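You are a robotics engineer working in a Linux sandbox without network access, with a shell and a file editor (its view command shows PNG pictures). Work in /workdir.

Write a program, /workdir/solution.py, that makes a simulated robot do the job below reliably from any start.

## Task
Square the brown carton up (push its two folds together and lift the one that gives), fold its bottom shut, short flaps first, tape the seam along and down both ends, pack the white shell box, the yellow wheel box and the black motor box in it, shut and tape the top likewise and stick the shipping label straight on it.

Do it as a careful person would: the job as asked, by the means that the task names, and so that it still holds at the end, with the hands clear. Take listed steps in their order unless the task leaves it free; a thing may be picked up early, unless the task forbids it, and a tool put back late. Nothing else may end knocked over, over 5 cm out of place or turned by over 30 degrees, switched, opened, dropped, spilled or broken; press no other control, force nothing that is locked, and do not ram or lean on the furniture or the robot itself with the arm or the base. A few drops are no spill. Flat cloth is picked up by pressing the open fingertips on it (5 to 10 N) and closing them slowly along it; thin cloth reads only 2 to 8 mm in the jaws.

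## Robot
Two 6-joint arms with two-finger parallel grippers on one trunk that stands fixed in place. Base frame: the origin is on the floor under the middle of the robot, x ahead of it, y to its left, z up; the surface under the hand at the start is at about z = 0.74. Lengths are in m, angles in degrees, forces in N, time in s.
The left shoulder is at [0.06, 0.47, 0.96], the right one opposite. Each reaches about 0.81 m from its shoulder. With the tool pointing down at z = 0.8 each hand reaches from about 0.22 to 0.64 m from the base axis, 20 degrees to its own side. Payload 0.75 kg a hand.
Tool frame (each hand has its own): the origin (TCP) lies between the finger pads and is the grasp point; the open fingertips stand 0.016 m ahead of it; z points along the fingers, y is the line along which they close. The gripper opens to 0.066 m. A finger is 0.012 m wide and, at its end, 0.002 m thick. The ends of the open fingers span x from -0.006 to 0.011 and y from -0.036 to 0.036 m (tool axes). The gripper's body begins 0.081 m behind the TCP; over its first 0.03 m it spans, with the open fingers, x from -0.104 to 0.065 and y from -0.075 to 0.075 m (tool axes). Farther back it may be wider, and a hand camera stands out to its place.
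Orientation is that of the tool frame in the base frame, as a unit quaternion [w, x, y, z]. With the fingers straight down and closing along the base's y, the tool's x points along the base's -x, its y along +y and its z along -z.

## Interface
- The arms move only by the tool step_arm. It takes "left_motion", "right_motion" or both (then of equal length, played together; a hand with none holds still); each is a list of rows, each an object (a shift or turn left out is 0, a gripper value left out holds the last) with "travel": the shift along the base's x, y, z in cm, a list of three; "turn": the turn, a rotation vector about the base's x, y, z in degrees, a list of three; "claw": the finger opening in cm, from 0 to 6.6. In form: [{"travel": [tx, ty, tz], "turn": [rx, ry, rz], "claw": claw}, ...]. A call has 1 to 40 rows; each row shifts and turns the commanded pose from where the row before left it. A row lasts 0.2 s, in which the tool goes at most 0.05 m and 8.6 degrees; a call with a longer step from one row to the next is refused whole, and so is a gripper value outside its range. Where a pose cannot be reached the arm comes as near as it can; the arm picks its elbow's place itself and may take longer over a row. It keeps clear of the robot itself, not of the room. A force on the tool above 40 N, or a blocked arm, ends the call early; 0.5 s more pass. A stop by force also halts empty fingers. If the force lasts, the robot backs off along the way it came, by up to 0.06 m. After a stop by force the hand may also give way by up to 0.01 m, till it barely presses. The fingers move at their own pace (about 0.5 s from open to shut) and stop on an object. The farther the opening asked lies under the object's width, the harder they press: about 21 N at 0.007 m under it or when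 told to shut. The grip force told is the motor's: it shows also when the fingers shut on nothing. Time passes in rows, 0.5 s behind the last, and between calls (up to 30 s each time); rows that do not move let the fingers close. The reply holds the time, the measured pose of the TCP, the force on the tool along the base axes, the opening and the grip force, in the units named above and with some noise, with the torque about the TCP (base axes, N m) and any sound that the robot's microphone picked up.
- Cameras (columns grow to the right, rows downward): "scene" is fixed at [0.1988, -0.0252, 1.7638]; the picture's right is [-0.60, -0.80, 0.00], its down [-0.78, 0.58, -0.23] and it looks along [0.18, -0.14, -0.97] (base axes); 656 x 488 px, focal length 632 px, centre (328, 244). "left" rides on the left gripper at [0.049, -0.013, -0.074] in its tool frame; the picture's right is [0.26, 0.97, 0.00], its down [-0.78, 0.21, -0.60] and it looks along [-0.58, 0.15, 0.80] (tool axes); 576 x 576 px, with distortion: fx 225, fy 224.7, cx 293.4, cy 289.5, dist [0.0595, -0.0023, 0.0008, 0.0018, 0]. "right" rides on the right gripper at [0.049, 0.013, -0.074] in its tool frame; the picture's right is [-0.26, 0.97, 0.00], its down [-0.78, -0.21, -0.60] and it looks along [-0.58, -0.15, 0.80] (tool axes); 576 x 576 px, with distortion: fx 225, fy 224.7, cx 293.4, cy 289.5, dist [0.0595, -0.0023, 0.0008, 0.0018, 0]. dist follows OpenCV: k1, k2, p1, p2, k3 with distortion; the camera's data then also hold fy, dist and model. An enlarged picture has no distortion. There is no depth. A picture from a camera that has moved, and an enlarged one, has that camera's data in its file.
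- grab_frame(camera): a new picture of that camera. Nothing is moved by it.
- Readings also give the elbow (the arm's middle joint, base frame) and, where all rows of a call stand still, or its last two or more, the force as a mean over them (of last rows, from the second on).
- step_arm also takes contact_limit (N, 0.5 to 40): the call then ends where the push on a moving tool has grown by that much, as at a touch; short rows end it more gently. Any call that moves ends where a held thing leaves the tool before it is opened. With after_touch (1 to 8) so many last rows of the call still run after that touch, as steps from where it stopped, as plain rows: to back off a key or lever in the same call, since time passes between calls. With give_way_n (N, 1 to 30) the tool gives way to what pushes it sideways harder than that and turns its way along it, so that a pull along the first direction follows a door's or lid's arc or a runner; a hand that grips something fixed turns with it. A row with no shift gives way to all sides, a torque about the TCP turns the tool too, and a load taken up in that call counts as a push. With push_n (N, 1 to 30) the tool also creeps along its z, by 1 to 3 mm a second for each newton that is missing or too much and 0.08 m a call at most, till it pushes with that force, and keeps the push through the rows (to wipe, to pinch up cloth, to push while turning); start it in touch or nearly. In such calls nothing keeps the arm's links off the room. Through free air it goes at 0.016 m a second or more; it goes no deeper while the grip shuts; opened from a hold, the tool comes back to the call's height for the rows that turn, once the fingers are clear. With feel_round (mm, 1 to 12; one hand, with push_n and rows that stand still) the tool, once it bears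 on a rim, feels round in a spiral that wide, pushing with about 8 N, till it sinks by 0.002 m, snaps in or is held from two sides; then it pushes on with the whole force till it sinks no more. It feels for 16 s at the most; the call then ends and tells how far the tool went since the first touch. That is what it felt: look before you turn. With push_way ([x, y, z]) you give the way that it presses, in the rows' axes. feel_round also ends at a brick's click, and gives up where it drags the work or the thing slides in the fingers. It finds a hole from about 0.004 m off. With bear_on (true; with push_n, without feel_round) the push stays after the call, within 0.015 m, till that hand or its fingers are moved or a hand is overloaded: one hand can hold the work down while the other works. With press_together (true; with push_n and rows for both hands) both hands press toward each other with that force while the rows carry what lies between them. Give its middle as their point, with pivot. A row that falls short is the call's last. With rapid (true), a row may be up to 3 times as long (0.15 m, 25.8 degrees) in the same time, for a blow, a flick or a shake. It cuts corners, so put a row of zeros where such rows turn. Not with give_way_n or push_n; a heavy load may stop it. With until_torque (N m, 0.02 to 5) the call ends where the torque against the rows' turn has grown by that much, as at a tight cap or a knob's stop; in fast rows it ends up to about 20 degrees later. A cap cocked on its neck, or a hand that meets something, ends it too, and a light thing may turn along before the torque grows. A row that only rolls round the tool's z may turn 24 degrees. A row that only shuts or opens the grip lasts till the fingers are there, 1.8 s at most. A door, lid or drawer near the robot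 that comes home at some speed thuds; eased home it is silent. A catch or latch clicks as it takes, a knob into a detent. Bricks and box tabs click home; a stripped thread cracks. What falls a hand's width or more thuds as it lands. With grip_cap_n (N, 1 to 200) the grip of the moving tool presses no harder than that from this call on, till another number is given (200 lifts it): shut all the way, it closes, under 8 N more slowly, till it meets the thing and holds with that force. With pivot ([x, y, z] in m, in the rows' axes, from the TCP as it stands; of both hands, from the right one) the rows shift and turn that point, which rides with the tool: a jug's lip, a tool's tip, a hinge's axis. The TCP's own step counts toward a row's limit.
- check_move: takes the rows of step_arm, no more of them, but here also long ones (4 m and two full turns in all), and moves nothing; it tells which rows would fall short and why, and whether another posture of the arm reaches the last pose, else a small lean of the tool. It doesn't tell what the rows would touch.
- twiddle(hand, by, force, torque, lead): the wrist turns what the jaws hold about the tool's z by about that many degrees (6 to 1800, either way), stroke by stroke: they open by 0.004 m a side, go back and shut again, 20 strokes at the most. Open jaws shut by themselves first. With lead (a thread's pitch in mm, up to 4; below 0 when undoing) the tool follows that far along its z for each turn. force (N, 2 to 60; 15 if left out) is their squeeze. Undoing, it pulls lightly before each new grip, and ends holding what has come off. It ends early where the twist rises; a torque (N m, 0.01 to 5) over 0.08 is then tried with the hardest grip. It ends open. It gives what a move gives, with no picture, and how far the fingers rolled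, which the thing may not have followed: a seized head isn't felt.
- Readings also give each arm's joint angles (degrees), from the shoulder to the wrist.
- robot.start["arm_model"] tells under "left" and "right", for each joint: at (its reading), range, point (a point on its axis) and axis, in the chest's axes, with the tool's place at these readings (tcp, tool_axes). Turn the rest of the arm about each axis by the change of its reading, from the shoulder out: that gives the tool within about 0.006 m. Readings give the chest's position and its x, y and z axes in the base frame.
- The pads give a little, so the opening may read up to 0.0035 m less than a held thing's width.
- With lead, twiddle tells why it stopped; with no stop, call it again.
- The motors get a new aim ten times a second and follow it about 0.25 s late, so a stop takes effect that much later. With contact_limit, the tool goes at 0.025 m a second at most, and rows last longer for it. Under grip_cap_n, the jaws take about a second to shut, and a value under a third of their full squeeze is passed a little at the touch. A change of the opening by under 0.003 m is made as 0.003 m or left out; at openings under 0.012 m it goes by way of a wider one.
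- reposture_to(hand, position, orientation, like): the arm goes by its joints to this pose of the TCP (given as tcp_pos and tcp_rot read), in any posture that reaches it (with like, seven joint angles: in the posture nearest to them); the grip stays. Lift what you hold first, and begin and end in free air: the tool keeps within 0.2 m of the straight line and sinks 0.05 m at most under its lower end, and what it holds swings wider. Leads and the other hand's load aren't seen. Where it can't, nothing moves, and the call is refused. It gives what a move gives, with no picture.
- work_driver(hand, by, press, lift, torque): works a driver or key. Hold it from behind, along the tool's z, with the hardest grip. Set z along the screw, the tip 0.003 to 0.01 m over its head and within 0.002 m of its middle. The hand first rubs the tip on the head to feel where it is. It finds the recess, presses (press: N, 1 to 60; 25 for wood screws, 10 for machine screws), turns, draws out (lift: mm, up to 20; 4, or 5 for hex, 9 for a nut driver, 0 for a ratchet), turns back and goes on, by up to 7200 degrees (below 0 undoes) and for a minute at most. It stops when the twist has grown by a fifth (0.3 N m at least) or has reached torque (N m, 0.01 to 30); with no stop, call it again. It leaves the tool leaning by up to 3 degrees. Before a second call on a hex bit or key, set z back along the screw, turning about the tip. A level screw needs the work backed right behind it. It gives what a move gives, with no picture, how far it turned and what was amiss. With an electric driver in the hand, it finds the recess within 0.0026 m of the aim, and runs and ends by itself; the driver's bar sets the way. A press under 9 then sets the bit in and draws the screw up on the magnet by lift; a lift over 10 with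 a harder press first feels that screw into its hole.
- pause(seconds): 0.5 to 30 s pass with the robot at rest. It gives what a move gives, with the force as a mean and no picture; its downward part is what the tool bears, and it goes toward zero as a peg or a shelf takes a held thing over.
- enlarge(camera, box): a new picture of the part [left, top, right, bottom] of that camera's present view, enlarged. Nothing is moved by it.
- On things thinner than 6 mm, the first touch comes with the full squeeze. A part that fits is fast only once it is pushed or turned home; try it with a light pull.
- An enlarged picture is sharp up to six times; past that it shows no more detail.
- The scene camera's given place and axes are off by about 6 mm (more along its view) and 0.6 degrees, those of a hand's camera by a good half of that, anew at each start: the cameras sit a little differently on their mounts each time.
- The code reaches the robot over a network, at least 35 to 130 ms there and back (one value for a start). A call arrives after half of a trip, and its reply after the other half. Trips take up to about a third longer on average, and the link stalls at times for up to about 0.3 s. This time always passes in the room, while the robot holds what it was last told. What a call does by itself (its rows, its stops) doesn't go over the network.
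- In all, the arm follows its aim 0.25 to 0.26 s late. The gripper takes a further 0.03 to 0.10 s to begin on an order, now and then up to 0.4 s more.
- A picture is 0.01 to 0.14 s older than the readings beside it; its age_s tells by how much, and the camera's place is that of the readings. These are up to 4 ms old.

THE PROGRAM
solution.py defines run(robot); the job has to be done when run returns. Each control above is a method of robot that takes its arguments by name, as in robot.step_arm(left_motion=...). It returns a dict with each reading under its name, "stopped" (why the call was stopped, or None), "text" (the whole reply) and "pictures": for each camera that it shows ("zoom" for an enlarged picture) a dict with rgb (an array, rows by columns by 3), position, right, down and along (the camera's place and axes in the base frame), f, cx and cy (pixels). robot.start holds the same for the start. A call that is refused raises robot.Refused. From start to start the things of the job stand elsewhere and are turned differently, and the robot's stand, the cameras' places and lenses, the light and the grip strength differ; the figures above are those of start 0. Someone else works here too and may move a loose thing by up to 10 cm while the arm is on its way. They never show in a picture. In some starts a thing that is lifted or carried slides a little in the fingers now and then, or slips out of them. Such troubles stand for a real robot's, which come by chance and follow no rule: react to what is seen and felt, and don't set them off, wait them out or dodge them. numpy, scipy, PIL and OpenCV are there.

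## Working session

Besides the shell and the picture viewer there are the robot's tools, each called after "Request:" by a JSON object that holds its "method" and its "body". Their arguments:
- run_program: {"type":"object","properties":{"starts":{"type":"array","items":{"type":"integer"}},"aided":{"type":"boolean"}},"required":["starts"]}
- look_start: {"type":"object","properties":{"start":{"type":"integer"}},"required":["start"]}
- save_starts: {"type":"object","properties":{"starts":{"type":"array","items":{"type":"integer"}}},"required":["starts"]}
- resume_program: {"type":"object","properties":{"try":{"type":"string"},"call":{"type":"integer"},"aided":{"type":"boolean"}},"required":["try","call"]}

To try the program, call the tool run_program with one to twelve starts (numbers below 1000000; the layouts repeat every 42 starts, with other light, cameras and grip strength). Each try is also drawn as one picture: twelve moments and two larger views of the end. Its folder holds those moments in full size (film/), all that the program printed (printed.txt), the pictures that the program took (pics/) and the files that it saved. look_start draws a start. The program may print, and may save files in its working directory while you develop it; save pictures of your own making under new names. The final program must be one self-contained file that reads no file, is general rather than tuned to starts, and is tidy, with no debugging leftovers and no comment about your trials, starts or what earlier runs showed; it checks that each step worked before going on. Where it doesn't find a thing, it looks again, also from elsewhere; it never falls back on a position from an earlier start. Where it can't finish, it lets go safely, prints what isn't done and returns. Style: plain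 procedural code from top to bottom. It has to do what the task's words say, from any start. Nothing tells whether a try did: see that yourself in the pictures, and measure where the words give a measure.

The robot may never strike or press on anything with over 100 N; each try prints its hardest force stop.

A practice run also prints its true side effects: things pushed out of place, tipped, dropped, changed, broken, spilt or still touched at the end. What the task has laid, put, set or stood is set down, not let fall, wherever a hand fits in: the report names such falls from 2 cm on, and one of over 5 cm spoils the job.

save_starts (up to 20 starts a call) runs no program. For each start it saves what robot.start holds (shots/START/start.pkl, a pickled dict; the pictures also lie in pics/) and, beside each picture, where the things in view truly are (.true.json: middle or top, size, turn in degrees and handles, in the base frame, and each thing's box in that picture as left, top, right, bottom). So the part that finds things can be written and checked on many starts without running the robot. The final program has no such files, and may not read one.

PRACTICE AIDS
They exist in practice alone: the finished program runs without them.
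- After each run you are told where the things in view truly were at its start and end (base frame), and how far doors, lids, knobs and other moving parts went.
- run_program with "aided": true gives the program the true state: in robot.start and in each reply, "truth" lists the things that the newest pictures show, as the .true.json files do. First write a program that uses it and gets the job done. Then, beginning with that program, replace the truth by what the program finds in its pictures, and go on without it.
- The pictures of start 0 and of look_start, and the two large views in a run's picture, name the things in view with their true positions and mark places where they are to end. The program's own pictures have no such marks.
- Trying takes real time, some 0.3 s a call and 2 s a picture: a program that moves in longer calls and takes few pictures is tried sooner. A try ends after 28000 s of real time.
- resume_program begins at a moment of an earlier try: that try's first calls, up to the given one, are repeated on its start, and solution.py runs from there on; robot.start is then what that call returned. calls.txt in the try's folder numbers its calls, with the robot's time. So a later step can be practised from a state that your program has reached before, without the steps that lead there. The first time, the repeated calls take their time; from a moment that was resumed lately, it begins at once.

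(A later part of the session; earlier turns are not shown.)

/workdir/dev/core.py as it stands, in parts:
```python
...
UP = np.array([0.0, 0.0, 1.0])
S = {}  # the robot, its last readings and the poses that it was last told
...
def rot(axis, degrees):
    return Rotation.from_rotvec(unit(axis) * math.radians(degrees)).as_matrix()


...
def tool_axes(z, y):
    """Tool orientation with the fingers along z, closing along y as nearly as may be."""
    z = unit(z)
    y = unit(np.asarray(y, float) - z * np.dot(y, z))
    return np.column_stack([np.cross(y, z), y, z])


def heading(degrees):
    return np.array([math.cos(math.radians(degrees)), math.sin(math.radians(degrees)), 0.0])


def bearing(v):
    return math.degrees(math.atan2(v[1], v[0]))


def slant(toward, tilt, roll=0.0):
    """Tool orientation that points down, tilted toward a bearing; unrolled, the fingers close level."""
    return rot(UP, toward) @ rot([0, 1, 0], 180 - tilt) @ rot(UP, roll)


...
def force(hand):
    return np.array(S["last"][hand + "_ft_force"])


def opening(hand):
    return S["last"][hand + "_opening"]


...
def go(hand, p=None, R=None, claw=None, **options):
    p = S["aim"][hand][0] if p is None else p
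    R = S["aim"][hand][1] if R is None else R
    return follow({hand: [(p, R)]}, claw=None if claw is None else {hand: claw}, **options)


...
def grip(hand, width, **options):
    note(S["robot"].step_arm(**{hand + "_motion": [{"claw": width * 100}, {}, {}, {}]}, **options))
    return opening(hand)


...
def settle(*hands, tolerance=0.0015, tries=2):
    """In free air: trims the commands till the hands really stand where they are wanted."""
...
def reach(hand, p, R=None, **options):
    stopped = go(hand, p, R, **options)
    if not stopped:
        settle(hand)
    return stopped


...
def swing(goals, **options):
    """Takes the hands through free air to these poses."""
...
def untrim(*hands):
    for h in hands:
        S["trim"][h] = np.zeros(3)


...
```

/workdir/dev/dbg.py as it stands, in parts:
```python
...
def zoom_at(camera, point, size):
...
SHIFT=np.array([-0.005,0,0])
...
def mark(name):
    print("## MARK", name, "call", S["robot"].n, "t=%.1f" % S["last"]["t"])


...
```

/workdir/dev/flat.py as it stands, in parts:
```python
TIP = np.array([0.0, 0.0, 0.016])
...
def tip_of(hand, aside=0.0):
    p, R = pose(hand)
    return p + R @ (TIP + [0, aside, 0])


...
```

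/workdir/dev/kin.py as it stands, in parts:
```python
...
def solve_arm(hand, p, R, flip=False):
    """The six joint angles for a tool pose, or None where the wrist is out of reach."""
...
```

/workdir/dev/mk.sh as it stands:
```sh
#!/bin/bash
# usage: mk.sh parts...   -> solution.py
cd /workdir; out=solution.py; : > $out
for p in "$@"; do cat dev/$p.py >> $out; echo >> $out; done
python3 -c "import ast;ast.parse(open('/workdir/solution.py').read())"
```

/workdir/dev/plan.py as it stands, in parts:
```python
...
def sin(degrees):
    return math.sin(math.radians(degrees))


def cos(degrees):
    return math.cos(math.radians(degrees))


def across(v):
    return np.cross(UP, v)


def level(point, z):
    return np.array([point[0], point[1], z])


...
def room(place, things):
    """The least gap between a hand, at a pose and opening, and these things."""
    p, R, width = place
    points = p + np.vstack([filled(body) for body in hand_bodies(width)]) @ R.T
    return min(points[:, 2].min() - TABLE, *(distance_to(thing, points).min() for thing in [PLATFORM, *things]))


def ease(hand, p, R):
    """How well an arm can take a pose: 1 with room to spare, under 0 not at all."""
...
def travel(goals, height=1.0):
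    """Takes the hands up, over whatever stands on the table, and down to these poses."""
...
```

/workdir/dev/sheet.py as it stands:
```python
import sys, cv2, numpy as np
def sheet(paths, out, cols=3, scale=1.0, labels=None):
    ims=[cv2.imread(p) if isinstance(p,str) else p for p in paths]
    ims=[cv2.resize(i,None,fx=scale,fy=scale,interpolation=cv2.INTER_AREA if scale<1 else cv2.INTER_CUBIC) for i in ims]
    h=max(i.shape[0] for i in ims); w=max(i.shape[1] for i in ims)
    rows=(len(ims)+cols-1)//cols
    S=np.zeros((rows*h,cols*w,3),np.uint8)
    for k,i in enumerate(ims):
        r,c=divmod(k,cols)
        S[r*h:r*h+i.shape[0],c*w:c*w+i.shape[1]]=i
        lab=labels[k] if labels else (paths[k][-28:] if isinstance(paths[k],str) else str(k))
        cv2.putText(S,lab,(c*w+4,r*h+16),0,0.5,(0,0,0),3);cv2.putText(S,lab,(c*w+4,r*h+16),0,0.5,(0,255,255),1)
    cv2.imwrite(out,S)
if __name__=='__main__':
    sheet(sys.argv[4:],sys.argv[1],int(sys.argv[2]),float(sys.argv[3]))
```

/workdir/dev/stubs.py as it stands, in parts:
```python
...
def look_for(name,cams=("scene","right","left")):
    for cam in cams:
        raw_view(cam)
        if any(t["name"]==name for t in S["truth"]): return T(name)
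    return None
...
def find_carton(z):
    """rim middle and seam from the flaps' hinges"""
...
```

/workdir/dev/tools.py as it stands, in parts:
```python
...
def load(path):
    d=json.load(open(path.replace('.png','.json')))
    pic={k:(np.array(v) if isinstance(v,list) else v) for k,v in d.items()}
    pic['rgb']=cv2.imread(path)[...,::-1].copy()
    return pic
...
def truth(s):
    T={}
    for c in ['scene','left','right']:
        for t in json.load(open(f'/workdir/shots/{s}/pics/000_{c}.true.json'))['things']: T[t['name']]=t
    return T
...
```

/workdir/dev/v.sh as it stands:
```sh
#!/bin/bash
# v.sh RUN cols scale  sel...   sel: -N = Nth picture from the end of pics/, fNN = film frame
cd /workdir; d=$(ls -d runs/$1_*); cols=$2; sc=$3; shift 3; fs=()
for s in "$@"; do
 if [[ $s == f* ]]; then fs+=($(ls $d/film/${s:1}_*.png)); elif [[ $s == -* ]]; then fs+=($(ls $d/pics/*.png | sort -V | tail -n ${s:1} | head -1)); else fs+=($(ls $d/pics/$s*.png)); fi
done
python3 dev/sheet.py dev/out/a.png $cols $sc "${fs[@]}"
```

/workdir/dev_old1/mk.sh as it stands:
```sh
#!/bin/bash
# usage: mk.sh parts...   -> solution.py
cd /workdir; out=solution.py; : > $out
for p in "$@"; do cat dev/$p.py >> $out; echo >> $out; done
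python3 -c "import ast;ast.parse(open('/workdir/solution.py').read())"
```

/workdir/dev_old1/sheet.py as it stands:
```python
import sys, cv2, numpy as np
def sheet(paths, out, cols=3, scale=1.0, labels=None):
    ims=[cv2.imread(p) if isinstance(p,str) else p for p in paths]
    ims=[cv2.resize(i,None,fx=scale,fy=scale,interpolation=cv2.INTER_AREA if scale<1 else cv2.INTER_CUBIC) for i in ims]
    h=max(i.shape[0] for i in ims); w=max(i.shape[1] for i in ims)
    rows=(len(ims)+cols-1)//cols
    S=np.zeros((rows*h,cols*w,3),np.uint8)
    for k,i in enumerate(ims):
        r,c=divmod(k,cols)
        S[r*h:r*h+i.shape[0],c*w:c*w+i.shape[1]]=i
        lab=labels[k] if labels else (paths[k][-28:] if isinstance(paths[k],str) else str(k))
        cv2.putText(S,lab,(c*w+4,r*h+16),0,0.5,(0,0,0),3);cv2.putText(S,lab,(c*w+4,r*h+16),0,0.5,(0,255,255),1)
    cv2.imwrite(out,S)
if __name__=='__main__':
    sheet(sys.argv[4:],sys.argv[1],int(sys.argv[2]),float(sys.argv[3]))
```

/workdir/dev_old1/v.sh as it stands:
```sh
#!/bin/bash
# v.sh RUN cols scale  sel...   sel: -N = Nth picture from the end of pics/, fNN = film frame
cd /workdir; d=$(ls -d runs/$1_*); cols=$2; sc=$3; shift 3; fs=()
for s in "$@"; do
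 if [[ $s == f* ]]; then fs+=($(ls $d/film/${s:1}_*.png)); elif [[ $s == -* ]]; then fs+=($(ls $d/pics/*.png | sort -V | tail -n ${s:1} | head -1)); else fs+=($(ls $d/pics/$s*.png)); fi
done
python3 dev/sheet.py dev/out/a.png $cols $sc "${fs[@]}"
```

```bash
cd /workdir; head -22 runs/092_start2/printed.txt | cut -c1-160; bash dev/v.sh 092 3 0.75 -3 -2 -1
```

```text
restored 091 call 386
   carton 0.357 -0.138 z=0.841 brg -45.0 b=-4 f=-6 l=-1 r=0 th [90.7, 90.7] spread 0.0040
   carton 0.352 -0.134 z=0.841 brg -45.8 b=-4 f=-6 l=58 r=59 th [90.7, 90.7] spread 0.0040
## MARK creased call 393 t=693.1
None
   carton 0.350 -0.133 z=0.841 brg -45.8 b=50 f=52 l=91 r=90 th [90.7, 90.7] spread 0.0040
   carton 0.354 -0.132 z=0.841 brg -43.8 b=7 f=56 l=99 r=88 th [90.7, 90.7] spread 0.0040
None
   carton 0.356 -0.129 z=0.841 brg -42.6 b=90 f=16 l=90 r=90 th [90.7, 90.7] spread 0.0040
None
## MARK shut call 431 t=740.7
True
## MARK gun call 448 t=776.0
   carton 0.356 -0.129 z=0.841 brg -42.6 b=90 f=88 l=90 r=90 th [90.7, 90.7] spread 0.0040
  !! call 455 heard: rip
125,-50  roll [126  -2 -60] est [120  -1 -51] pry -5.0 piv 44.9 F [10  3 -7] ease 1.0
  !! call 456 heard: snap, rip
125,-6   roll [125   1 -14] est [120   1  -6] pry -4.6 piv 45.3 F [ 4  0 -9] ease 1.0
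123,8    roll [124   0   1] est [119   1   9] pry -4.6 piv 45.2 F [ 5  0 -8] ease 1.0
  !! call 458 heard: rip
123,15   roll [117   2  13] est [112   2  21] pry -4.5 piv 45.2 F [ 3  1 -7] ease 1.0
123,22   roll [114   0  19] est [108   2  28] pry -5.0 piv 44.8 F [ 1  1 -8] ease 1.0
```

View /workdir/dev/out/a.png

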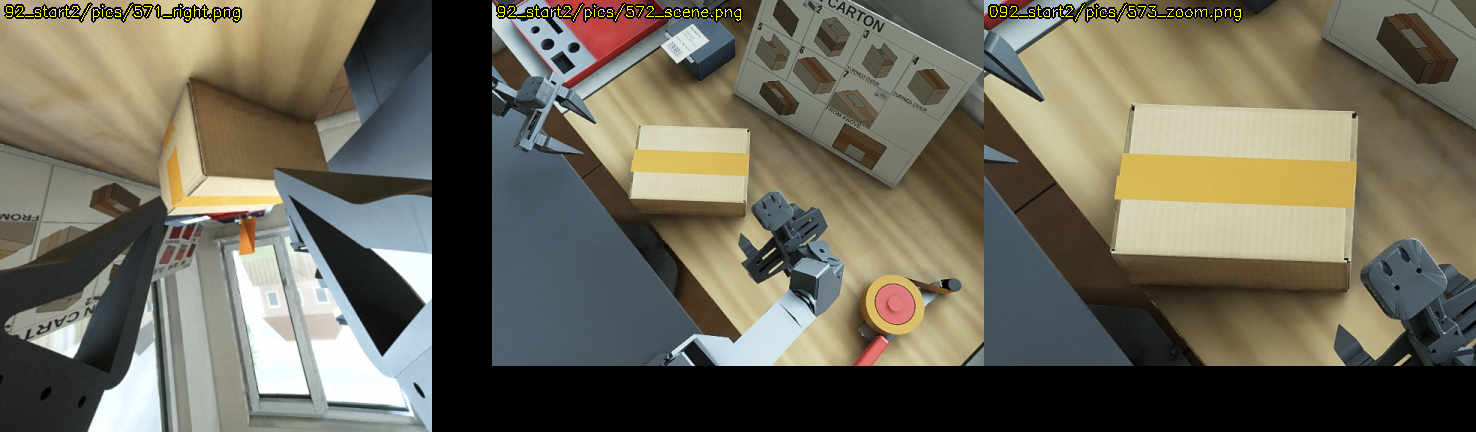

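```bash
cd /workdir
python3 - <<'E'
import cv2,pickle,numpy as np
im=cv2.imread('runs/092_start2/film.png'); a=im[600:,:640]
b=cv2.imread(sorted(__import__('glob').glob('runs/092_start2/pics/*_scene.png'))[-1])
c=cv2.resize(b[110:250,420:560],None,fx=400/140,fy=400/140,interpolation=cv2.INTER_CUBIC)
d=cv2.resize(b[15:125,215:335],None,fx=400/110,fy=400/110,interpolation=cv2.INTER_CUBIC)
cv2.imwrite('dev/out/a.png',np.hstack([a[:400],c[:400],d[:400]]))
V=pickle.load(open('runs/092_start2/views.pkl','rb'))
for t in V[-1]['truth']:
    if 'label' in t['name']: print(t)
E
```

```text
{'name': 'shipping label', 'centre': [0.535, 0.117, 0.815], 'size': [0.06, 0.09, 0.0], 'yaw': -91.0, 'tilt': 0, 'foot_top_z': [0.814, 0.816]}
{'name': 'label feeder', 'centre': [0.573, 0.116, 0.777], 'size': [0.12, 0.118, 0.075], 'yaw': -91.0, 'tilt': 0, 'foot_top_z': [0.74, 0.815]}
```

View /workdir/dev/out/a.png

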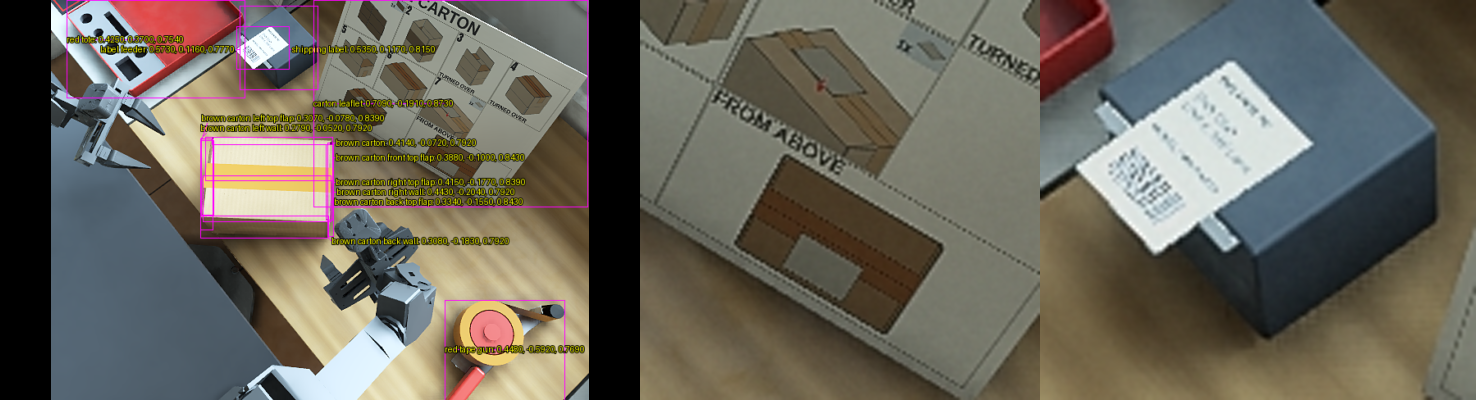

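```bash
cd /workdir; cat > dev/label.py <<'E'


def pitched(pitch, forward):
    """The fingers point forward and down, one above the other."""
    return tool_axes(forward * cos(pitch) - UP * sin(pitch), -forward * sin(pitch) - UP * cos(pitch))
E
cat > /tmp/lb.py <<'E'
exec(open('/workdir/dev/dry.py').read().split('if __name__')[0]); exec(open('/workdir/dev/label.py').read())
import sys; sys.path.insert(0,'/workdir/dev')
from tools import truth
for sign in (0,180):
  res=[]
  for s in range(42):
    T=truth(s)
    if "label feeder" not in T: continue
    f=T["label feeder"]; a=heading(f["yaw"]+90); e=level(np.array(f["centre"])-0.083*a,0.815)
    R=pitched(25,a)@rot(UP,sign); p=e+0.011*a-R@TIP
    res.append((round(min(ease("left",p,R),ease("left",p-0.04*a,R),ease("left",p-0.03*a+0.08*UP,R)),1),round(room((p-0.03*a,R,0.03),[]),3),s,solve_arm("left",p,R).round()))
  print(sign,sorted(res,key=lambda r:r[0])[:3],min(r[1] for r in res))
  X=heading(-44)
  for side in (1,-1):
   for pitch in (20,30,40):
    R=pitched(pitch,X)@rot(UP,sign); p=np.array([0.358,-0.13,0.846])-0.035*X+side*0.04*across(X)-R@TIP; print(side,pitch,solve_arm("left",p,R).round(),room((p,R,0.0),[]).round(3),ease("left",p+0.06*UP,R))
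E
python3 /tmp/lb.py | sed 's/np.float64//g'
```

```text
0 [((0.5), (0.042), 36, array([  28.,   33.,  124., -163.,   42.,  -97.])), (1.0, (0.037), 0, array([  65.,   40.,  106.,  -88.,   60., -129.])), (1.0, (0.042), 1, array([  52.,   38.,  109., -105.,   51., -125.]))] 0.009
1 20 [  69.   41.   99. -137.   36. -118.] 0.046 1.0
1 30 [  68.   38.   95. -117.   24. -138.] 0.07 0.6042899752969857
1 40 [ 67.  37.  90. -72.  18. 177.] 0.075 0.6886061906803065
-1 20 [  78.   46.   88. -119.   37. -132.] 0.017 1.0
-1 30 [  77.   44.   84.  -96.   28. -156.] 0.015 -0.0976147090618459
-1 40 [ 76.  43.  78. -62.  27. 170.] 0.028 0.8648559668660748
180 [((0.5), (0.042), 36, array([  28.,   33.,  124., -163.,   42.,   83.])), (1.0, (0.037), 0, array([ 65.,  40., 106., -88.,  60.,  51.])), (1.0, (0.042), 1, array([  52.,   38.,  109., -105.,   51.,   55.]))] 0.009
1 20 [  69.   41.   99. -137.   36.   62.] 0.039 1.0
1 30 [  68.   38.   95. -117.   24.   42.] 0.058 0.6042899752969857
1 40 [ 67.  37.  90. -72.  18.  -3.] 0.075 0.6886061906803065
-1 20 [  78.   46.   88. -119.   37.   48.] 0.017 1.0
-1 30 [ 77.  44.  84. -96.  28.  24.] 0.015 1.0
-1 40 [ 76.  43.  78. -62.  27. -10.] 0.028 1.0
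```

```bash
cd /workdir; cat > dev/label.py <<'E'


def pitched(pitch, forward):
    """The fingers point forward and down, one above the other."""
    return tool_axes(forward * cos(pitch) - UP * sin(pitch), forward * sin(pitch) + UP * cos(pitch))
E
cat > dev/x.py <<'E'
RESUME=508
def lab(tag,point,size=0.14):
    zoom_at("right",point,size); t=[t for t in S["truth"] if t["name"]=="shipping label"]
    print(tag,"tip",tip_of("left"),"o %.4f"%opening("left"),"F",force("left").round(),t and {k:v for k,v in t[0].items() if k not in("name","box")})
def body():
    t=look_for("shipping label"); a=heading(t["yaw"]+90); e=level(t["centre"]-0.045*a,0.815)
    R=pitched(25,a); p=e+0.011*a-R@TIP
    travel({"left":(p-0.035*a+0.01*UP,R,0.03),"right":(np.array([0.47,-0.07,0.885]),slant(75,45),0.066)},1.02)
    reach("left",p-0.025*a); lab("before",e)
    go("left",p,speed=0.05); settle("left"); lab("in",e); mark("in")
    grip("left",0.0); lab("pinched",e); mark("pinched")
    for back,up in ((0.003,0.012),(0.012,0.03),(0.025,0.05),(0.04,0.07)):
        go("left",p-back*a+up*UP,speed=0.03); lab("up %.3f"%up,e+0.02*a+0.02*UP,0.17)
    mark("peeled")
E
bash dev/mk.sh core kin plan close cal boxes flat tape flip pack label dbg gundbg stubs drv x
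```

```text
(no output)
```

Request:
{"method": "resume_program", "body": {"try": "092_start2", "call": 508, "aided": true}}

```text
start 2: the program ran to its end; ended at 880 s after 19 calls; force stops 0; side effects: parcel label is still touched; picture: runs/093_start2/film.png
truly, at the start (base frame, m): brown carton middle [0.361, -0.221, 0.742], turned -95.0 degrees; white shell box middle [0.459, -0.053, 0.774], turned -176.0 degrees; brown carton inside top [0.317, -0.217, 0.818], turned -95.0 degrees; yellow wheel box middle [0.319, -0.005, 0.755], turned -122.0 degrees; black motor box middle [0.43, 0.104, 0.758], turned 174.0 degrees; shipping label middle [0.535, 0.117, 0.815], turned -91.0 degrees; brown carton back top flap middle [0.435, -0.379, 0.751], turned to 0.0 degrees (shut 90.0, open 0.0); brown carton back wall middle [0.347, -0.37, 0.751], turned to 178.0 degrees (shut 90.0, open 0.0); brown carton back bottom flap middle [0.259, -0.362, 0.751], turned to 0.0 degrees (shut 90.0, open 0.0); brown carton front top flap middle [0.45, -0.23, 0.742], turned to 0.0 degrees (shut 90.0, open 0.0); brown carton left top flap middle [0.449, -0.194, 0.748], turned to 0.0 degrees (shut 90.0, open 0.0); red tape gun middle [0.439, -0.599, 0.769], turned 7.0 degrees; brown carton left wall middle [0.365, -0.186, 0.748], turned to 2.0 degrees (shut 90.0, open 0.0); brown carton left bottom flap middle [0.28, -0.178, 0.748], turned to 0.0 degrees (shut 90.0, open 0.0); label feeder middle [0.573, 0.116, 0.777], turned -91.0 degrees; brown carton front bottom flap middle [0.273, -0.213, 0.742], turned to 0.0 degrees (shut 90.0, open 0.0)
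truly, at the end (base frame, m): brown carton middle [0.414, -0.072, 0.792], turned -43.0 degrees; white shell box middle [0.332, -0.133, 0.781], turned -43.0 degrees; brown carton inside top [0.362, -0.128, 0.748], turned -43.0 degrees; yellow wheel box middle [0.349, -0.073, 0.762], turned 138.0 degrees; black motor box middle [0.416, -0.139, 0.765], turned -42.0 degrees; shipping label middle [0.487, 0.118, 0.856], turned -91.0 degrees; brown carton front top flap middle [0.388, -0.1, 0.843], turned to 90.3 degrees (shut 90.0, open 0.0); brown carton right top flap middle [0.415, -0.177, 0.839], turned to 90.0 degrees (shut 90.0, open 0.0); brown carton back top flap middle [0.334, -0.155, 0.843], turned to 90.1 degrees (shut 90.0, open 0.0); brown carton front bottom flap middle [0.388, -0.1, 0.742], turned to 90.0 degrees (shut 90.0, open 0.0); brown carton right wall middle [0.443, -0.204, 0.792], turned to 90.7 degrees (shut 90.0, open 0.0); brown carton left top flap middle [0.307, -0.078, 0.839], turned to 90.0 degrees (shut 90.0, open 0.0); label feeder middle [0.573, 0.116, 0.777], turned -91.0 degrees; brown carton right bottom flap middle [0.415, -0.177, 0.745], turned to 89.7 degrees (shut 90.0, open 0.0); brown carton left wall middle [0.279, -0.052, 0.792], turned to 90.7 degrees (shut 90.0, open 0.0); brown carton back wall middle [0.308, -0.183, 0.792], turned to 89.3 degrees (shut 90.0, open 0.0)
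truly, parts that move: brown carton back top flap turns from 90 (shut) to 0 (open) degrees: 0 at the start, -3.6 to 90.4 on the way, 90.1 at the end; brown carton back wall turns from 90 (shut) to 0 (open) degrees: 178 at the start, 89.3 to 178 on the way, 89.3 at the end; brown carton back bottom flap turns from 90 (shut) to 0 (open) degrees: 0 at the start, 0 to 90.1 on the way, 90 at the end; brown carton front top flap turns from 90 (shut) to 0 (open) degrees: 0 at the start, -5.6 to 90.3 on the way, 90.3 at the end; brown carton left top flap turns from 90 (shut) to 0 (open) degrees: 0 at the start, -1.4 to 107.8 on the way, 90 at the end; brown carton left wall turns from 90 (shut) to 0 (open) degrees: 2 at the start, 2 to 90.7 on the way, 90.7 at the end; brown carton left bottom flap turns from 90 (shut) to 0 (open) degrees: 0 at the start, 0 to 89.8 on the way, 89.7 at the end; brown carton front bottom flap turns from 90 (shut) to 0 (open) degrees: 0 at the start, 0 to 90.1 on the way, 90 at the end
restored 092 call 508
before tip [0.472 0.118 0.815] o 0.0300 F [-3.  3.  3.] {'centre': [0.535, 0.117, 0.815], 'size': [0.06, 0.09, 0.0], 'yaw': -91.0, 'tilt': 0, 'foot_top_z': [0.814, 0.816]}
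in tip [0.496 0.117 0.814] o 0.0300 F [-2.  5.  1.] {'centre': [0.535, 0.117, 0.815], 'size': [0.06, 0.09, 0.0], 'yaw': -91.0, 'tilt': 0, 'foot_top_z': [0.814, 0.816]}
## MARK in call 517 t=872.0
pinched tip [0.496 0.117 0.816] o 0.0011 F [-5.  5.  4.] {'centre': [0.535, 0.117, 0.816], 'size': [0.06, 0.09, 0.0], 'yaw': -91.0, 'tilt': 0, 'foot_top_z': [0.815, 0.817]}
## MARK pinched call 519 t=873.7
up 0.012 tip [0.494 0.118 0.824] o 0.0002 F [ 3. -5. -2.] {'centre': [0.531, 0.118, 0.825], 'size': [0.06, 0.09, 0.0], 'yaw': -91.0, 'tilt': 19, 'foot_top_z': [0.815, 0.835]}
up 0.030 tip [0.484 0.119 0.838] o 0.0002 F [ 4. -6. -4.] {'centre': [0.521, 0.118, 0.827], 'size': [0.06, 0.09, 0.0], 'yaw': -91.0, 'tilt': 15, 'foot_top_z': [0.815, 0.84]}
up 0.050 tip [0.47  0.119 0.858] o 0.0002 F [ 4. -6. -3.] {'centre': [0.503, 0.118, 0.837], 'size': [0.06, 0.09, 0.0], 'yaw': -91.0, 'tilt': 31, 'foot_top_z': [0.815, 0.859]}
up 0.070 tip [0.455 0.119 0.878] o 0.0002 F [ 3. -4. -4.] {'centre': [0.487, 0.118, 0.856], 'size': [0.06, 0.09, 0.0], 'yaw': -91.0, 'tilt': 33, 'foot_top_z': [0.833, 0.879]}
## MARK peeled call 527 t=880.1
## END call 527
```

```bash
cd /workdir; bash dev/v.sh 093 4 0.6 -7 -6 -5 -4 -3 -2 -1
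```

```text
(no output)
```

View /workdir/dev/out/a.png

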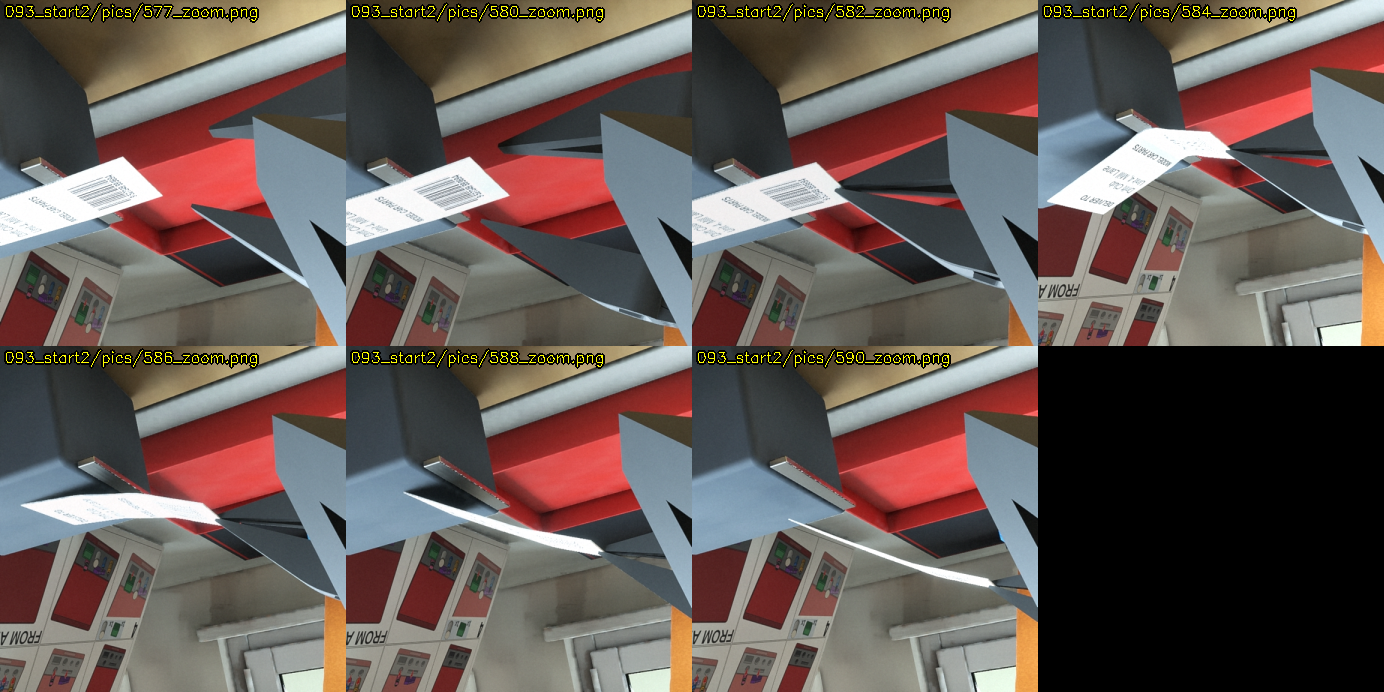

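```bash
cd /workdir; cat > dev/x.py <<'E'
RESUME=527
def lab(tag,point,size=0.16,cam="right"):
    zoom_at(cam,point,size); t=[t for t in S["truth"] if t["name"]=="shipping label"]
    rim,X=S["frame"]; L=np.column_stack([X,across(X),UP])
    print(tag,"tip",((tip_of("left")-rim)@L*1000).round(),"o %.4f"%opening("left"),t and (((t[0]["centre"]+SHIFT-rim)@L*1000).round(),round(t[0]["yaw"]+90-bearing(X),1),t[0]["tilt"],t[0]["foot_top_z"]))
def body():
    rim,X=find_carton(0.841); S["frame"]=rim,X; U=across(X); mid=level(rim+0.04*U,0.8445)
    R=pitched(25,X)
    def at(x,z): return mid+x*X+z*UP-R@TIP,R
    untrim("left")
    swing({"right":(mid-0.17*U+0.03*X+0.04*UP,slant(bearing(U),52),0.066)})
    travel({"left":at(-0.027,0.06)},0.93); lab("over",mid)
    for x,z in ((-0.027,0.045),(-0.034,0.03),(-0.039,0.015),(-0.041,0.004)):
        go("left",*at(x,z),speed=0.03); lab("z %.3f"%z,mid)
    mark("laid")
    grip("left",0.012); lab("open",mid)
    go("left",*at(-0.055,0.008),speed=0.02); lab("back",mid)
    go("left",*at(-0.08,0.012),speed=0.02); lab("back",mid)
E
bash dev/mk.sh core kin plan close cal boxes flat tape flip pack label dbg gundbg stubs drv x
```

```text
(no output)
```

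Request:
{"method": "resume_program", "body": {"try": "093_start2", "call": 527, "aided": true}}

```text
start 2: the program ran to its end; ended at 900 s after 21 calls; force stops 0; side effects: parcel front top is still touched; picture: runs/094_start2/film.png
truly, at the start (base frame, m): brown carton middle [0.361, -0.221, 0.742], turned -95.0 degrees; white shell box middle [0.459, -0.053, 0.774], turned -176.0 degrees; brown carton inside top [0.317, -0.217, 0.818], turned -95.0 degrees; yellow wheel box middle [0.319, -0.005, 0.755], turned -122.0 degrees; black motor box middle [0.43, 0.104, 0.758], turned 174.0 degrees; shipping label middle [0.535, 0.117, 0.815], turned -91.0 degrees; brown carton back top flap middle [0.435, -0.379, 0.751], turned to 0.0 degrees (shut 90.0, open 0.0); brown carton back wall middle [0.347, -0.37, 0.751], turned to 178.0 degrees (shut 90.0, open 0.0); brown carton back bottom flap middle [0.259, -0.362, 0.751], turned to 0.0 degrees (shut 90.0, open 0.0); brown carton front top flap middle [0.45, -0.23, 0.742], turned to 0.0 degrees (shut 90.0, open 0.0); brown carton left top flap middle [0.449, -0.194, 0.748], turned to 0.0 degrees (shut 90.0, open 0.0); red tape gun middle [0.439, -0.599, 0.769], turned 7.0 degrees; brown carton left wall middle [0.365, -0.186, 0.748], turned to 2.0 degrees (shut 90.0, open 0.0); brown carton left bottom flap middle [0.28, -0.178, 0.748], turned to 0.0 degrees (shut 90.0, open 0.0); label feeder middle [0.573, 0.116, 0.777], turned -91.0 degrees; brown carton front bottom flap middle [0.273, -0.213, 0.742], turned to 0.0 degrees (shut 90.0, open 0.0)
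truly, at the end (base frame, m): brown carton middle [0.399, -0.053, 0.792], turned -40.0 degrees; shipping label middle [0.367, -0.083, 0.845], turned -130.0 degrees; brown carton left top flap middle [0.292, -0.065, 0.839], turned to 90.0 degrees (shut 90.0, open 0.0); brown carton front top flap middle [0.375, -0.083, 0.843], turned to 90.3 degrees (shut 90.0, open 0.0); brown carton left wall middle [0.263, -0.04, 0.792], turned to 90.7 degrees (shut 90.0, open 0.0); brown carton back top flap middle [0.323, -0.141, 0.843], turned to 90.0 degrees (shut 90.0, open 0.0); brown carton back wall middle [0.299, -0.17, 0.792], turned to 89.3 degrees (shut 90.0, open 0.0); brown carton right top flap middle [0.406, -0.159, 0.839], turned to 90.0 degrees (shut 90.0, open 0.0); brown carton back bottom flap middle [0.323, -0.141, 0.742], turned to 90.0 degrees (shut 90.0, open 0.0); brown carton right wall middle [0.435, -0.184, 0.792], turned to 90.7 degrees (shut 90.0, open 0.0); label feeder middle [0.573, 0.116, 0.777], turned -91.0 degrees; red tape gun middle [0.448, -0.592, 0.769], turned 6.0 degrees; red tote middle [0.425, 0.37, 0.754], turned -90.0 degrees; carton leaflet middle [0.709, -0.191, 0.873], turned -75.0 degrees
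truly, parts that move: brown carton back top flap turns from 90 (shut) to 0 (open) degrees: 0 at the start, 0 to 90.1 on the way, 90 at the end; brown carton back wall turns from 90 (shut) to 0 (open) degrees: 178 at the start, 89.3 to 178 on the way, 89.3 at the end; brown carton back bottom flap turns from 90 (shut) to 0 (open) degrees: 0 at the start, 0 to 90 on the way, 90 at the end; brown carton front top flap turns from 90 (shut) to 0 (open) degrees: 0 at the start, 0 to 90.3 on the way, 90.3 at the end; brown carton left top flap turns from 90 (shut) to 0 (open) degrees: 0 at the start, 0 to 90 on the way, 90 at the end; brown carton left wall turns from 90 (shut) to 0 (open) degrees: 2 at the start, 2 to 90.7 on the way, 90.7 at the end; brown carton left bottom flap turns from 90 (shut) to 0 (open) degrees: 0 at the start, 0 to 0 on the way, 0 at the end; brown carton front bottom flap turns from 90 (shut) to 0 (open) degrees: 0 at the start, 0 to 0 on the way, 0 at the end
restored 093 call 527
   carton 0.356 -0.128 z=0.841 brg -43.0 b=90 f=90 l=90 r=90 th [90.7, 90.7] spread 0.0040
over tip [-27.  40.  64.] o 0.0002 (array([ 1., 32., 41.]), -0.0, 32, [0.858, 0.905])
z 0.045 tip [-26.  41.  49.] o 0.0002 (array([ 3., 34., 26.]), -0.0, 31, [0.844, 0.89])
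z 0.030 tip [-34.  41.  33.] o 0.0002 (array([-1., 34., 18.]), -0.0, 18, [0.844, 0.874])
z 0.015 tip [-38.  41.  19.] o 0.0002 (array([-4., 34., 11.]), 1.0, 1, [0.844, 0.86])
z 0.004 tip [-39.  41.  13.] o 0.0004 (array([-5., 33.,  8.]), 1.0, 1, [0.844, 0.853])
## MARK laid call 542 t=893.9
open tip [-39.  41.  12.] o 0.0118 (array([-6., 33.,  5.]), 1.0, 0, [0.844, 0.848])
back tip [-53.  42.  12.] o 0.0120 (array([-15.,  35.,   4.]), 2.0, 0, [0.844, 0.845])
back tip [-78.  43.  12.] o 0.0120 (array([-26.,  37.,   4.]), 3.0, 0, [0.844, 0.845])
## END call 548
```

```bash
cd /workdir; bash dev/v.sh 094 4 0.6 -8 -7 -6 -5 -4 -3 -2 -1
```

```text
(no output)
```

View /workdir/dev/out/a.png

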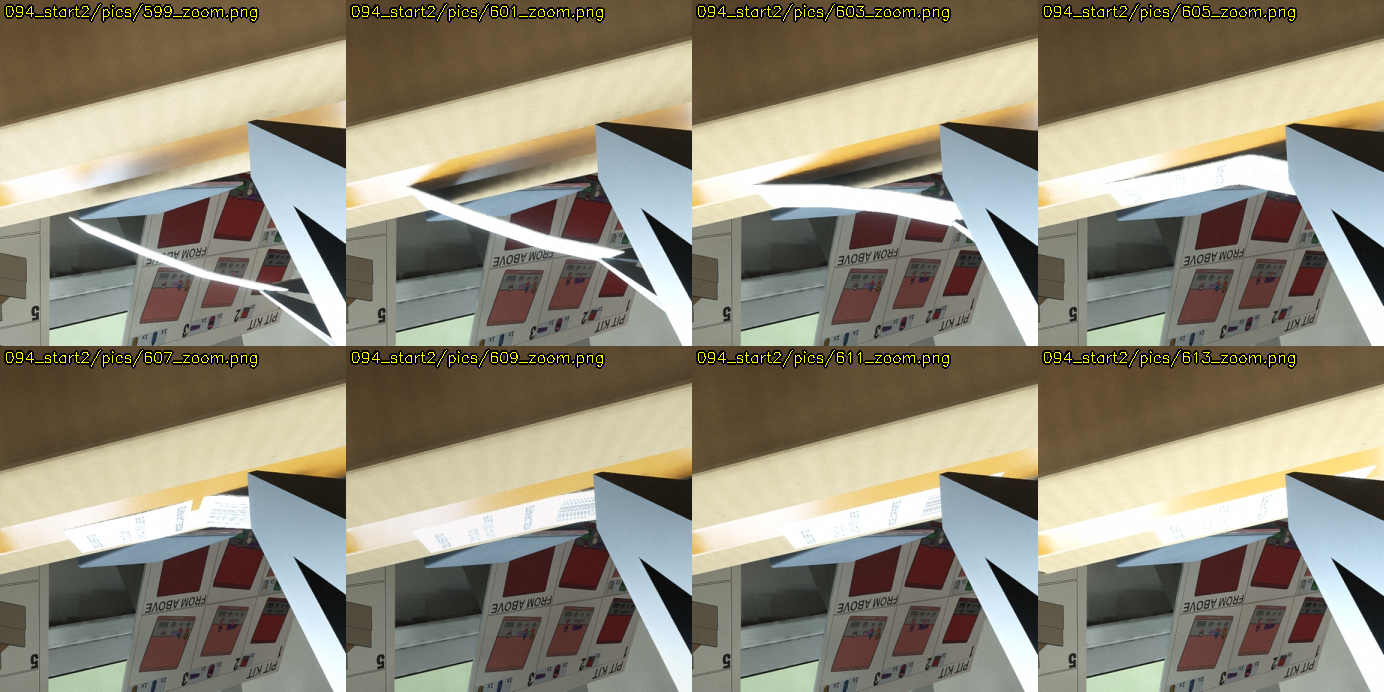

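```bash
cd /workdir
cat dev/cal.py; python3 - <<'E'
import cv2,numpy as np
ims=[cv2.resize(cv2.imread(f'/workdir/shots/{s}/pics/000_scene.png'),(394,293),interpolation=cv2.INTER_AREA) for s in (3,5,8,10,14,19,21,26,33,36,45,52)]
cv2.imwrite('/workdir/dev/out/a.png',np.vstack([np.hstack(ims[i:i+4]) for i in (0,4,8)]))
E
```

```text
def finger_outlines(hand):
    """Corner points of both fingers, as they stand now."""
    p, R = pose(hand)
    outlines = []
    for side in (1, -1):
        corners = [[x * half, side * (opening(hand) / 2 + out), 0.018 - back] for x in (1, -1)
                   for back, half, outs in ((0, 0.009, (-0.002, 0.004)), (0.06, 0.029, (-0.002, 0.026)),
                                            (0.085, 0.029, (-0.002, 0.026))) for out in outs]
        outlines.append(p + np.array(corners) @ R.T)
    return outlines


def free_of(pic, outlines):
    """Mask of the pixels that none of these convex bodies hides."""
    mask = np.full(pic["rgb"].shape[:2], 255, np.uint8)
    for corners in outlines:
        shares = np.linspace(0, 1, 9)[:, None, None, None]
        points = (corners[:, None] * shares + corners[None] * (1 - shares)).reshape(-1, 3)
        offset = points - pic["position"]
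        points = points[offset @ pic["along"] > 0.3 * np.linalg.norm(offset, axis=1)]
        if len(points) > 2:
            cv2.fillConvexPoly(mask, cv2.convexHull(np.round(project(pic, points)).astype(np.int32)), 0)
    return mask


def landmarks(pic, mask):
    """Unit rays to the picture's corner-like spots, and their descriptions."""
    height, width = mask.shape
    axes = np.array([pic["right"], pic["down"], pic["along"]])
    border = rays(pic, [[0, pic["cy"]], [width, pic["cy"]], [pic["cx"], 0], [pic["cx"], height]]) @ axes.T
    border = 1.08 * border[:, :2] / (np.linalg.norm(border, axis=1) + 1)[:, None]
    step = 1 / (3.2 * pic["f"])

    def directions(u, v):
        return np.stack([2 * u, 2 * v, 1 - u * u - v * v], -1) / (1 + u * u + v * v)[..., None] @ axes

    grid = np.meshgrid(np.arange(border[0, 0], border[1, 0], step), np.arange(border[2, 1], border[3, 1], step))
    source = (project(pic, pic["position"] + directions(*grid)) - 0.5).astype(np.float32)
    grey = cv2.remap(cv2.cvtColor(pic["rgb"], cv2.COLOR_RGB2GRAY), source, None, cv2.INTER_CUBIC,
                     borderMode=cv2.BORDER_REPLICATE)
    allowed = cv2.erode(cv2.remap(mask, source, None, cv2.INTER_NEAREST), np.ones((11, 11), np.uint8))
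    spots, descriptions = cv2.SIFT_create(1500, contrastThreshold=0.015, enable_precise_upscale=True) \
        .detectAndCompute(grey, allowed)
    if len(spots) < 2:
        return np.zeros((0, 3)), np.zeros((0, 128), np.float32)
    at = np.array([spot.pt for spot in spots]) * step + [border[0, 0], border[2, 1]]
    return directions(at[:, 0], at[:, 1]), np.sqrt(descriptions / descriptions.sum(1, keepdims=True))


def ray_gap(a, b, base):
    """The angle by which two rays, from places that lie base apart, miss each other."""
    across = np.sum(np.cross(base, a) ** 2 + np.cross(base, b) ** 2, axis=-1)
    return np.degrees(np.sum(np.cross(a, b) * base, axis=-1) / np.sqrt(across + 1e-12))


def pair_up(views):
    """Landmarks that two views share: the views' numbers and both rays."""
    pairs = []
    for i, one in enumerate(views):
        for j, two in enumerate(views[:i]):
            base = two["pic"]["position"] - one["pic"]["position"]
            if np.linalg.norm(base) < 0.03 or min(len(one["rays"]), len(two["rays"])) < 2:
                continue
            distance = np.sqrt(np.maximum(2 - 2 * one["looks"] @ two["looks"].T, 0))
            best = distance.argmin(1)
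            nearest = np.partition(distance, 1, axis=1)
            a, b = one["rays"], two["rays"][best]
            keep = (nearest[:, 0] < 0.8 * nearest[:, 1]) & (distance.argmin(0)[best] == np.arange(len(best)))
            keep &= (np.abs(ray_gap(a, b, base)) < 10) & ((a - b) @ unit(base) > -0.15)
            pairs += [(i, j, *both) for both in zip(a[keep], b[keep])]
    return [np.array(column) for column in zip(*pairs)]


def camera_error(view, errors):
    """The true place of a view's camera, and the turn from its told axes to the true ones."""
    position, mount = view["pic"]["position"], errors[view["camera"]]
    if view["camera"] == "scene":
        return position + mount[:3], from_rotvec(mount[3:6])
    (p, R), (q, Q) = arm_pose(view["camera"], view["joints"]), arm_pose(view["camera"], view["joints"] + mount[6:])
    return q + Q @ (R.T @ (position - p) + mount[:3]), Q @ from_rotvec(mount[3:6]) @ R.T


def fit_errors(views):
    """How far the joints' zeros and the cameras' mounts are off, from landmarks seen in several views."""
    first, second, a, b = pair_up(views)
    mount, arm = [0.002] * 3 + [0.25] * 3, [2.0, 1.5, 1.5, 3.0, 3.0, 3.0]
    spread = np.array((mount + arm) * 2 + [0.006] * 3 + [0.5] * 3 + ([0.0005] * 3 + [0.08] * 3) * len(views))

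    def errors(x):
        return dict(zip(HANDS + ("scene",), np.split((x * spread)[:30], [12, 24])))

    def cameras(x):
        found = [camera_error(view, errors(x)) for view in views]
        own = (x * spread)[30:].reshape(-1, 6)
        return np.array([c[0] for c in found]) + own[:, :3], from_rotvec(own[:, 3:]) @ np.array([c[1] for c in found])

    def gaps(x):
        places, turns = cameras(x)
        return ray_gap(np.einsum("nij,nj->ni", turns[first], a), np.einsum("nij,nj->ni", turns[second], b),
                       places[second] - places[first])

    x = np.zeros(len(spread))
    for tolerance in (4, 3, 2, 1.4, 1, 0.7, 0.5, 0.35, 0.25, 0.18, 0.15, 0.15, 0.15):
        free = 30 if tolerance > 0.3 else len(x)
        gap = gaps(x)
        slopes = np.column_stack([(gaps(x + 1e-3 * e) - gap) / 1e-3 for e in np.eye(len(x))[:free]])
        weight = 1 / (1 + (gap / tolerance) ** 2) ** 2 / tolerance ** 2
        firmness = slopes.T @ (slopes * weight[:, None]) + np.eye(free)
        x[:free] -= np.linalg.solve(firmness, slopes.T @ (weight * gap) + x[:free])
    doubt = dict(zip(HANDS + ("scene",), np.split(np.sqrt(np.diag(np.linalg.inv(firmness)))[:30] * spread[:30], [12, 24])))

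    return errors(x), doubt


LOOKOUTS = [(0.33, -0.20, 1.05, 30, 10, 0), (0.30, -0.16, 1.15, 5, 40, -35), (0.40, -0.15, 1.0, 30, 35, 40),
            (0.44, -0.30, 0.98, 70, 50, 10), (0.30, -0.36, 1.02, 20, 30, -60), (0.40, -0.2, 1.05, 100, 10, 60),
            (0.47, -0.2, 1.2, 40, 45, 0), (0.25, -0.25, 0.98, -10, 20, -30), (0.28, -0.5, 1.12, 0, 10, 0)]


def calibrate():
    """Looks at the table from many sides, and learns from that how far the arms' readings are off."""
    views = []
    for x, y, z, toward, tilt, roll in LOOKOUTS:
        goals = {"right": (np.array([x, y, z]), slant(toward, tilt, roll)),
                 "left": (np.array([x, -y, z]), slant(-toward, tilt, -roll))}
        follow({hand: swing_way(hand, S["aim"][hand], goal) for hand, goal in goals.items()}, speed=0.22, spin=42)
        for hand in HANDS:
            views.append(raw_view(hand))
            views[-1]["mask"] = free_of(views[-1]["pic"], finger_outlines(hand))
    views.append(raw_view("scene"))
    middle = project(views[-1]["pic"], [0.42, 0, TABLE])
    corner = np.clip(middle - [164, 122], 0, [328, 244])
    views.append(raw_view("scene", [*corner, *(corner + [328, 244])]))
    for view in views:
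        view["rays"], view["looks"] = landmarks(view["pic"], view.setdefault("mask", free_of(view["pic"], [])))
    S["errors"], doubt = fit_errors(views)
    return views, doubt
```

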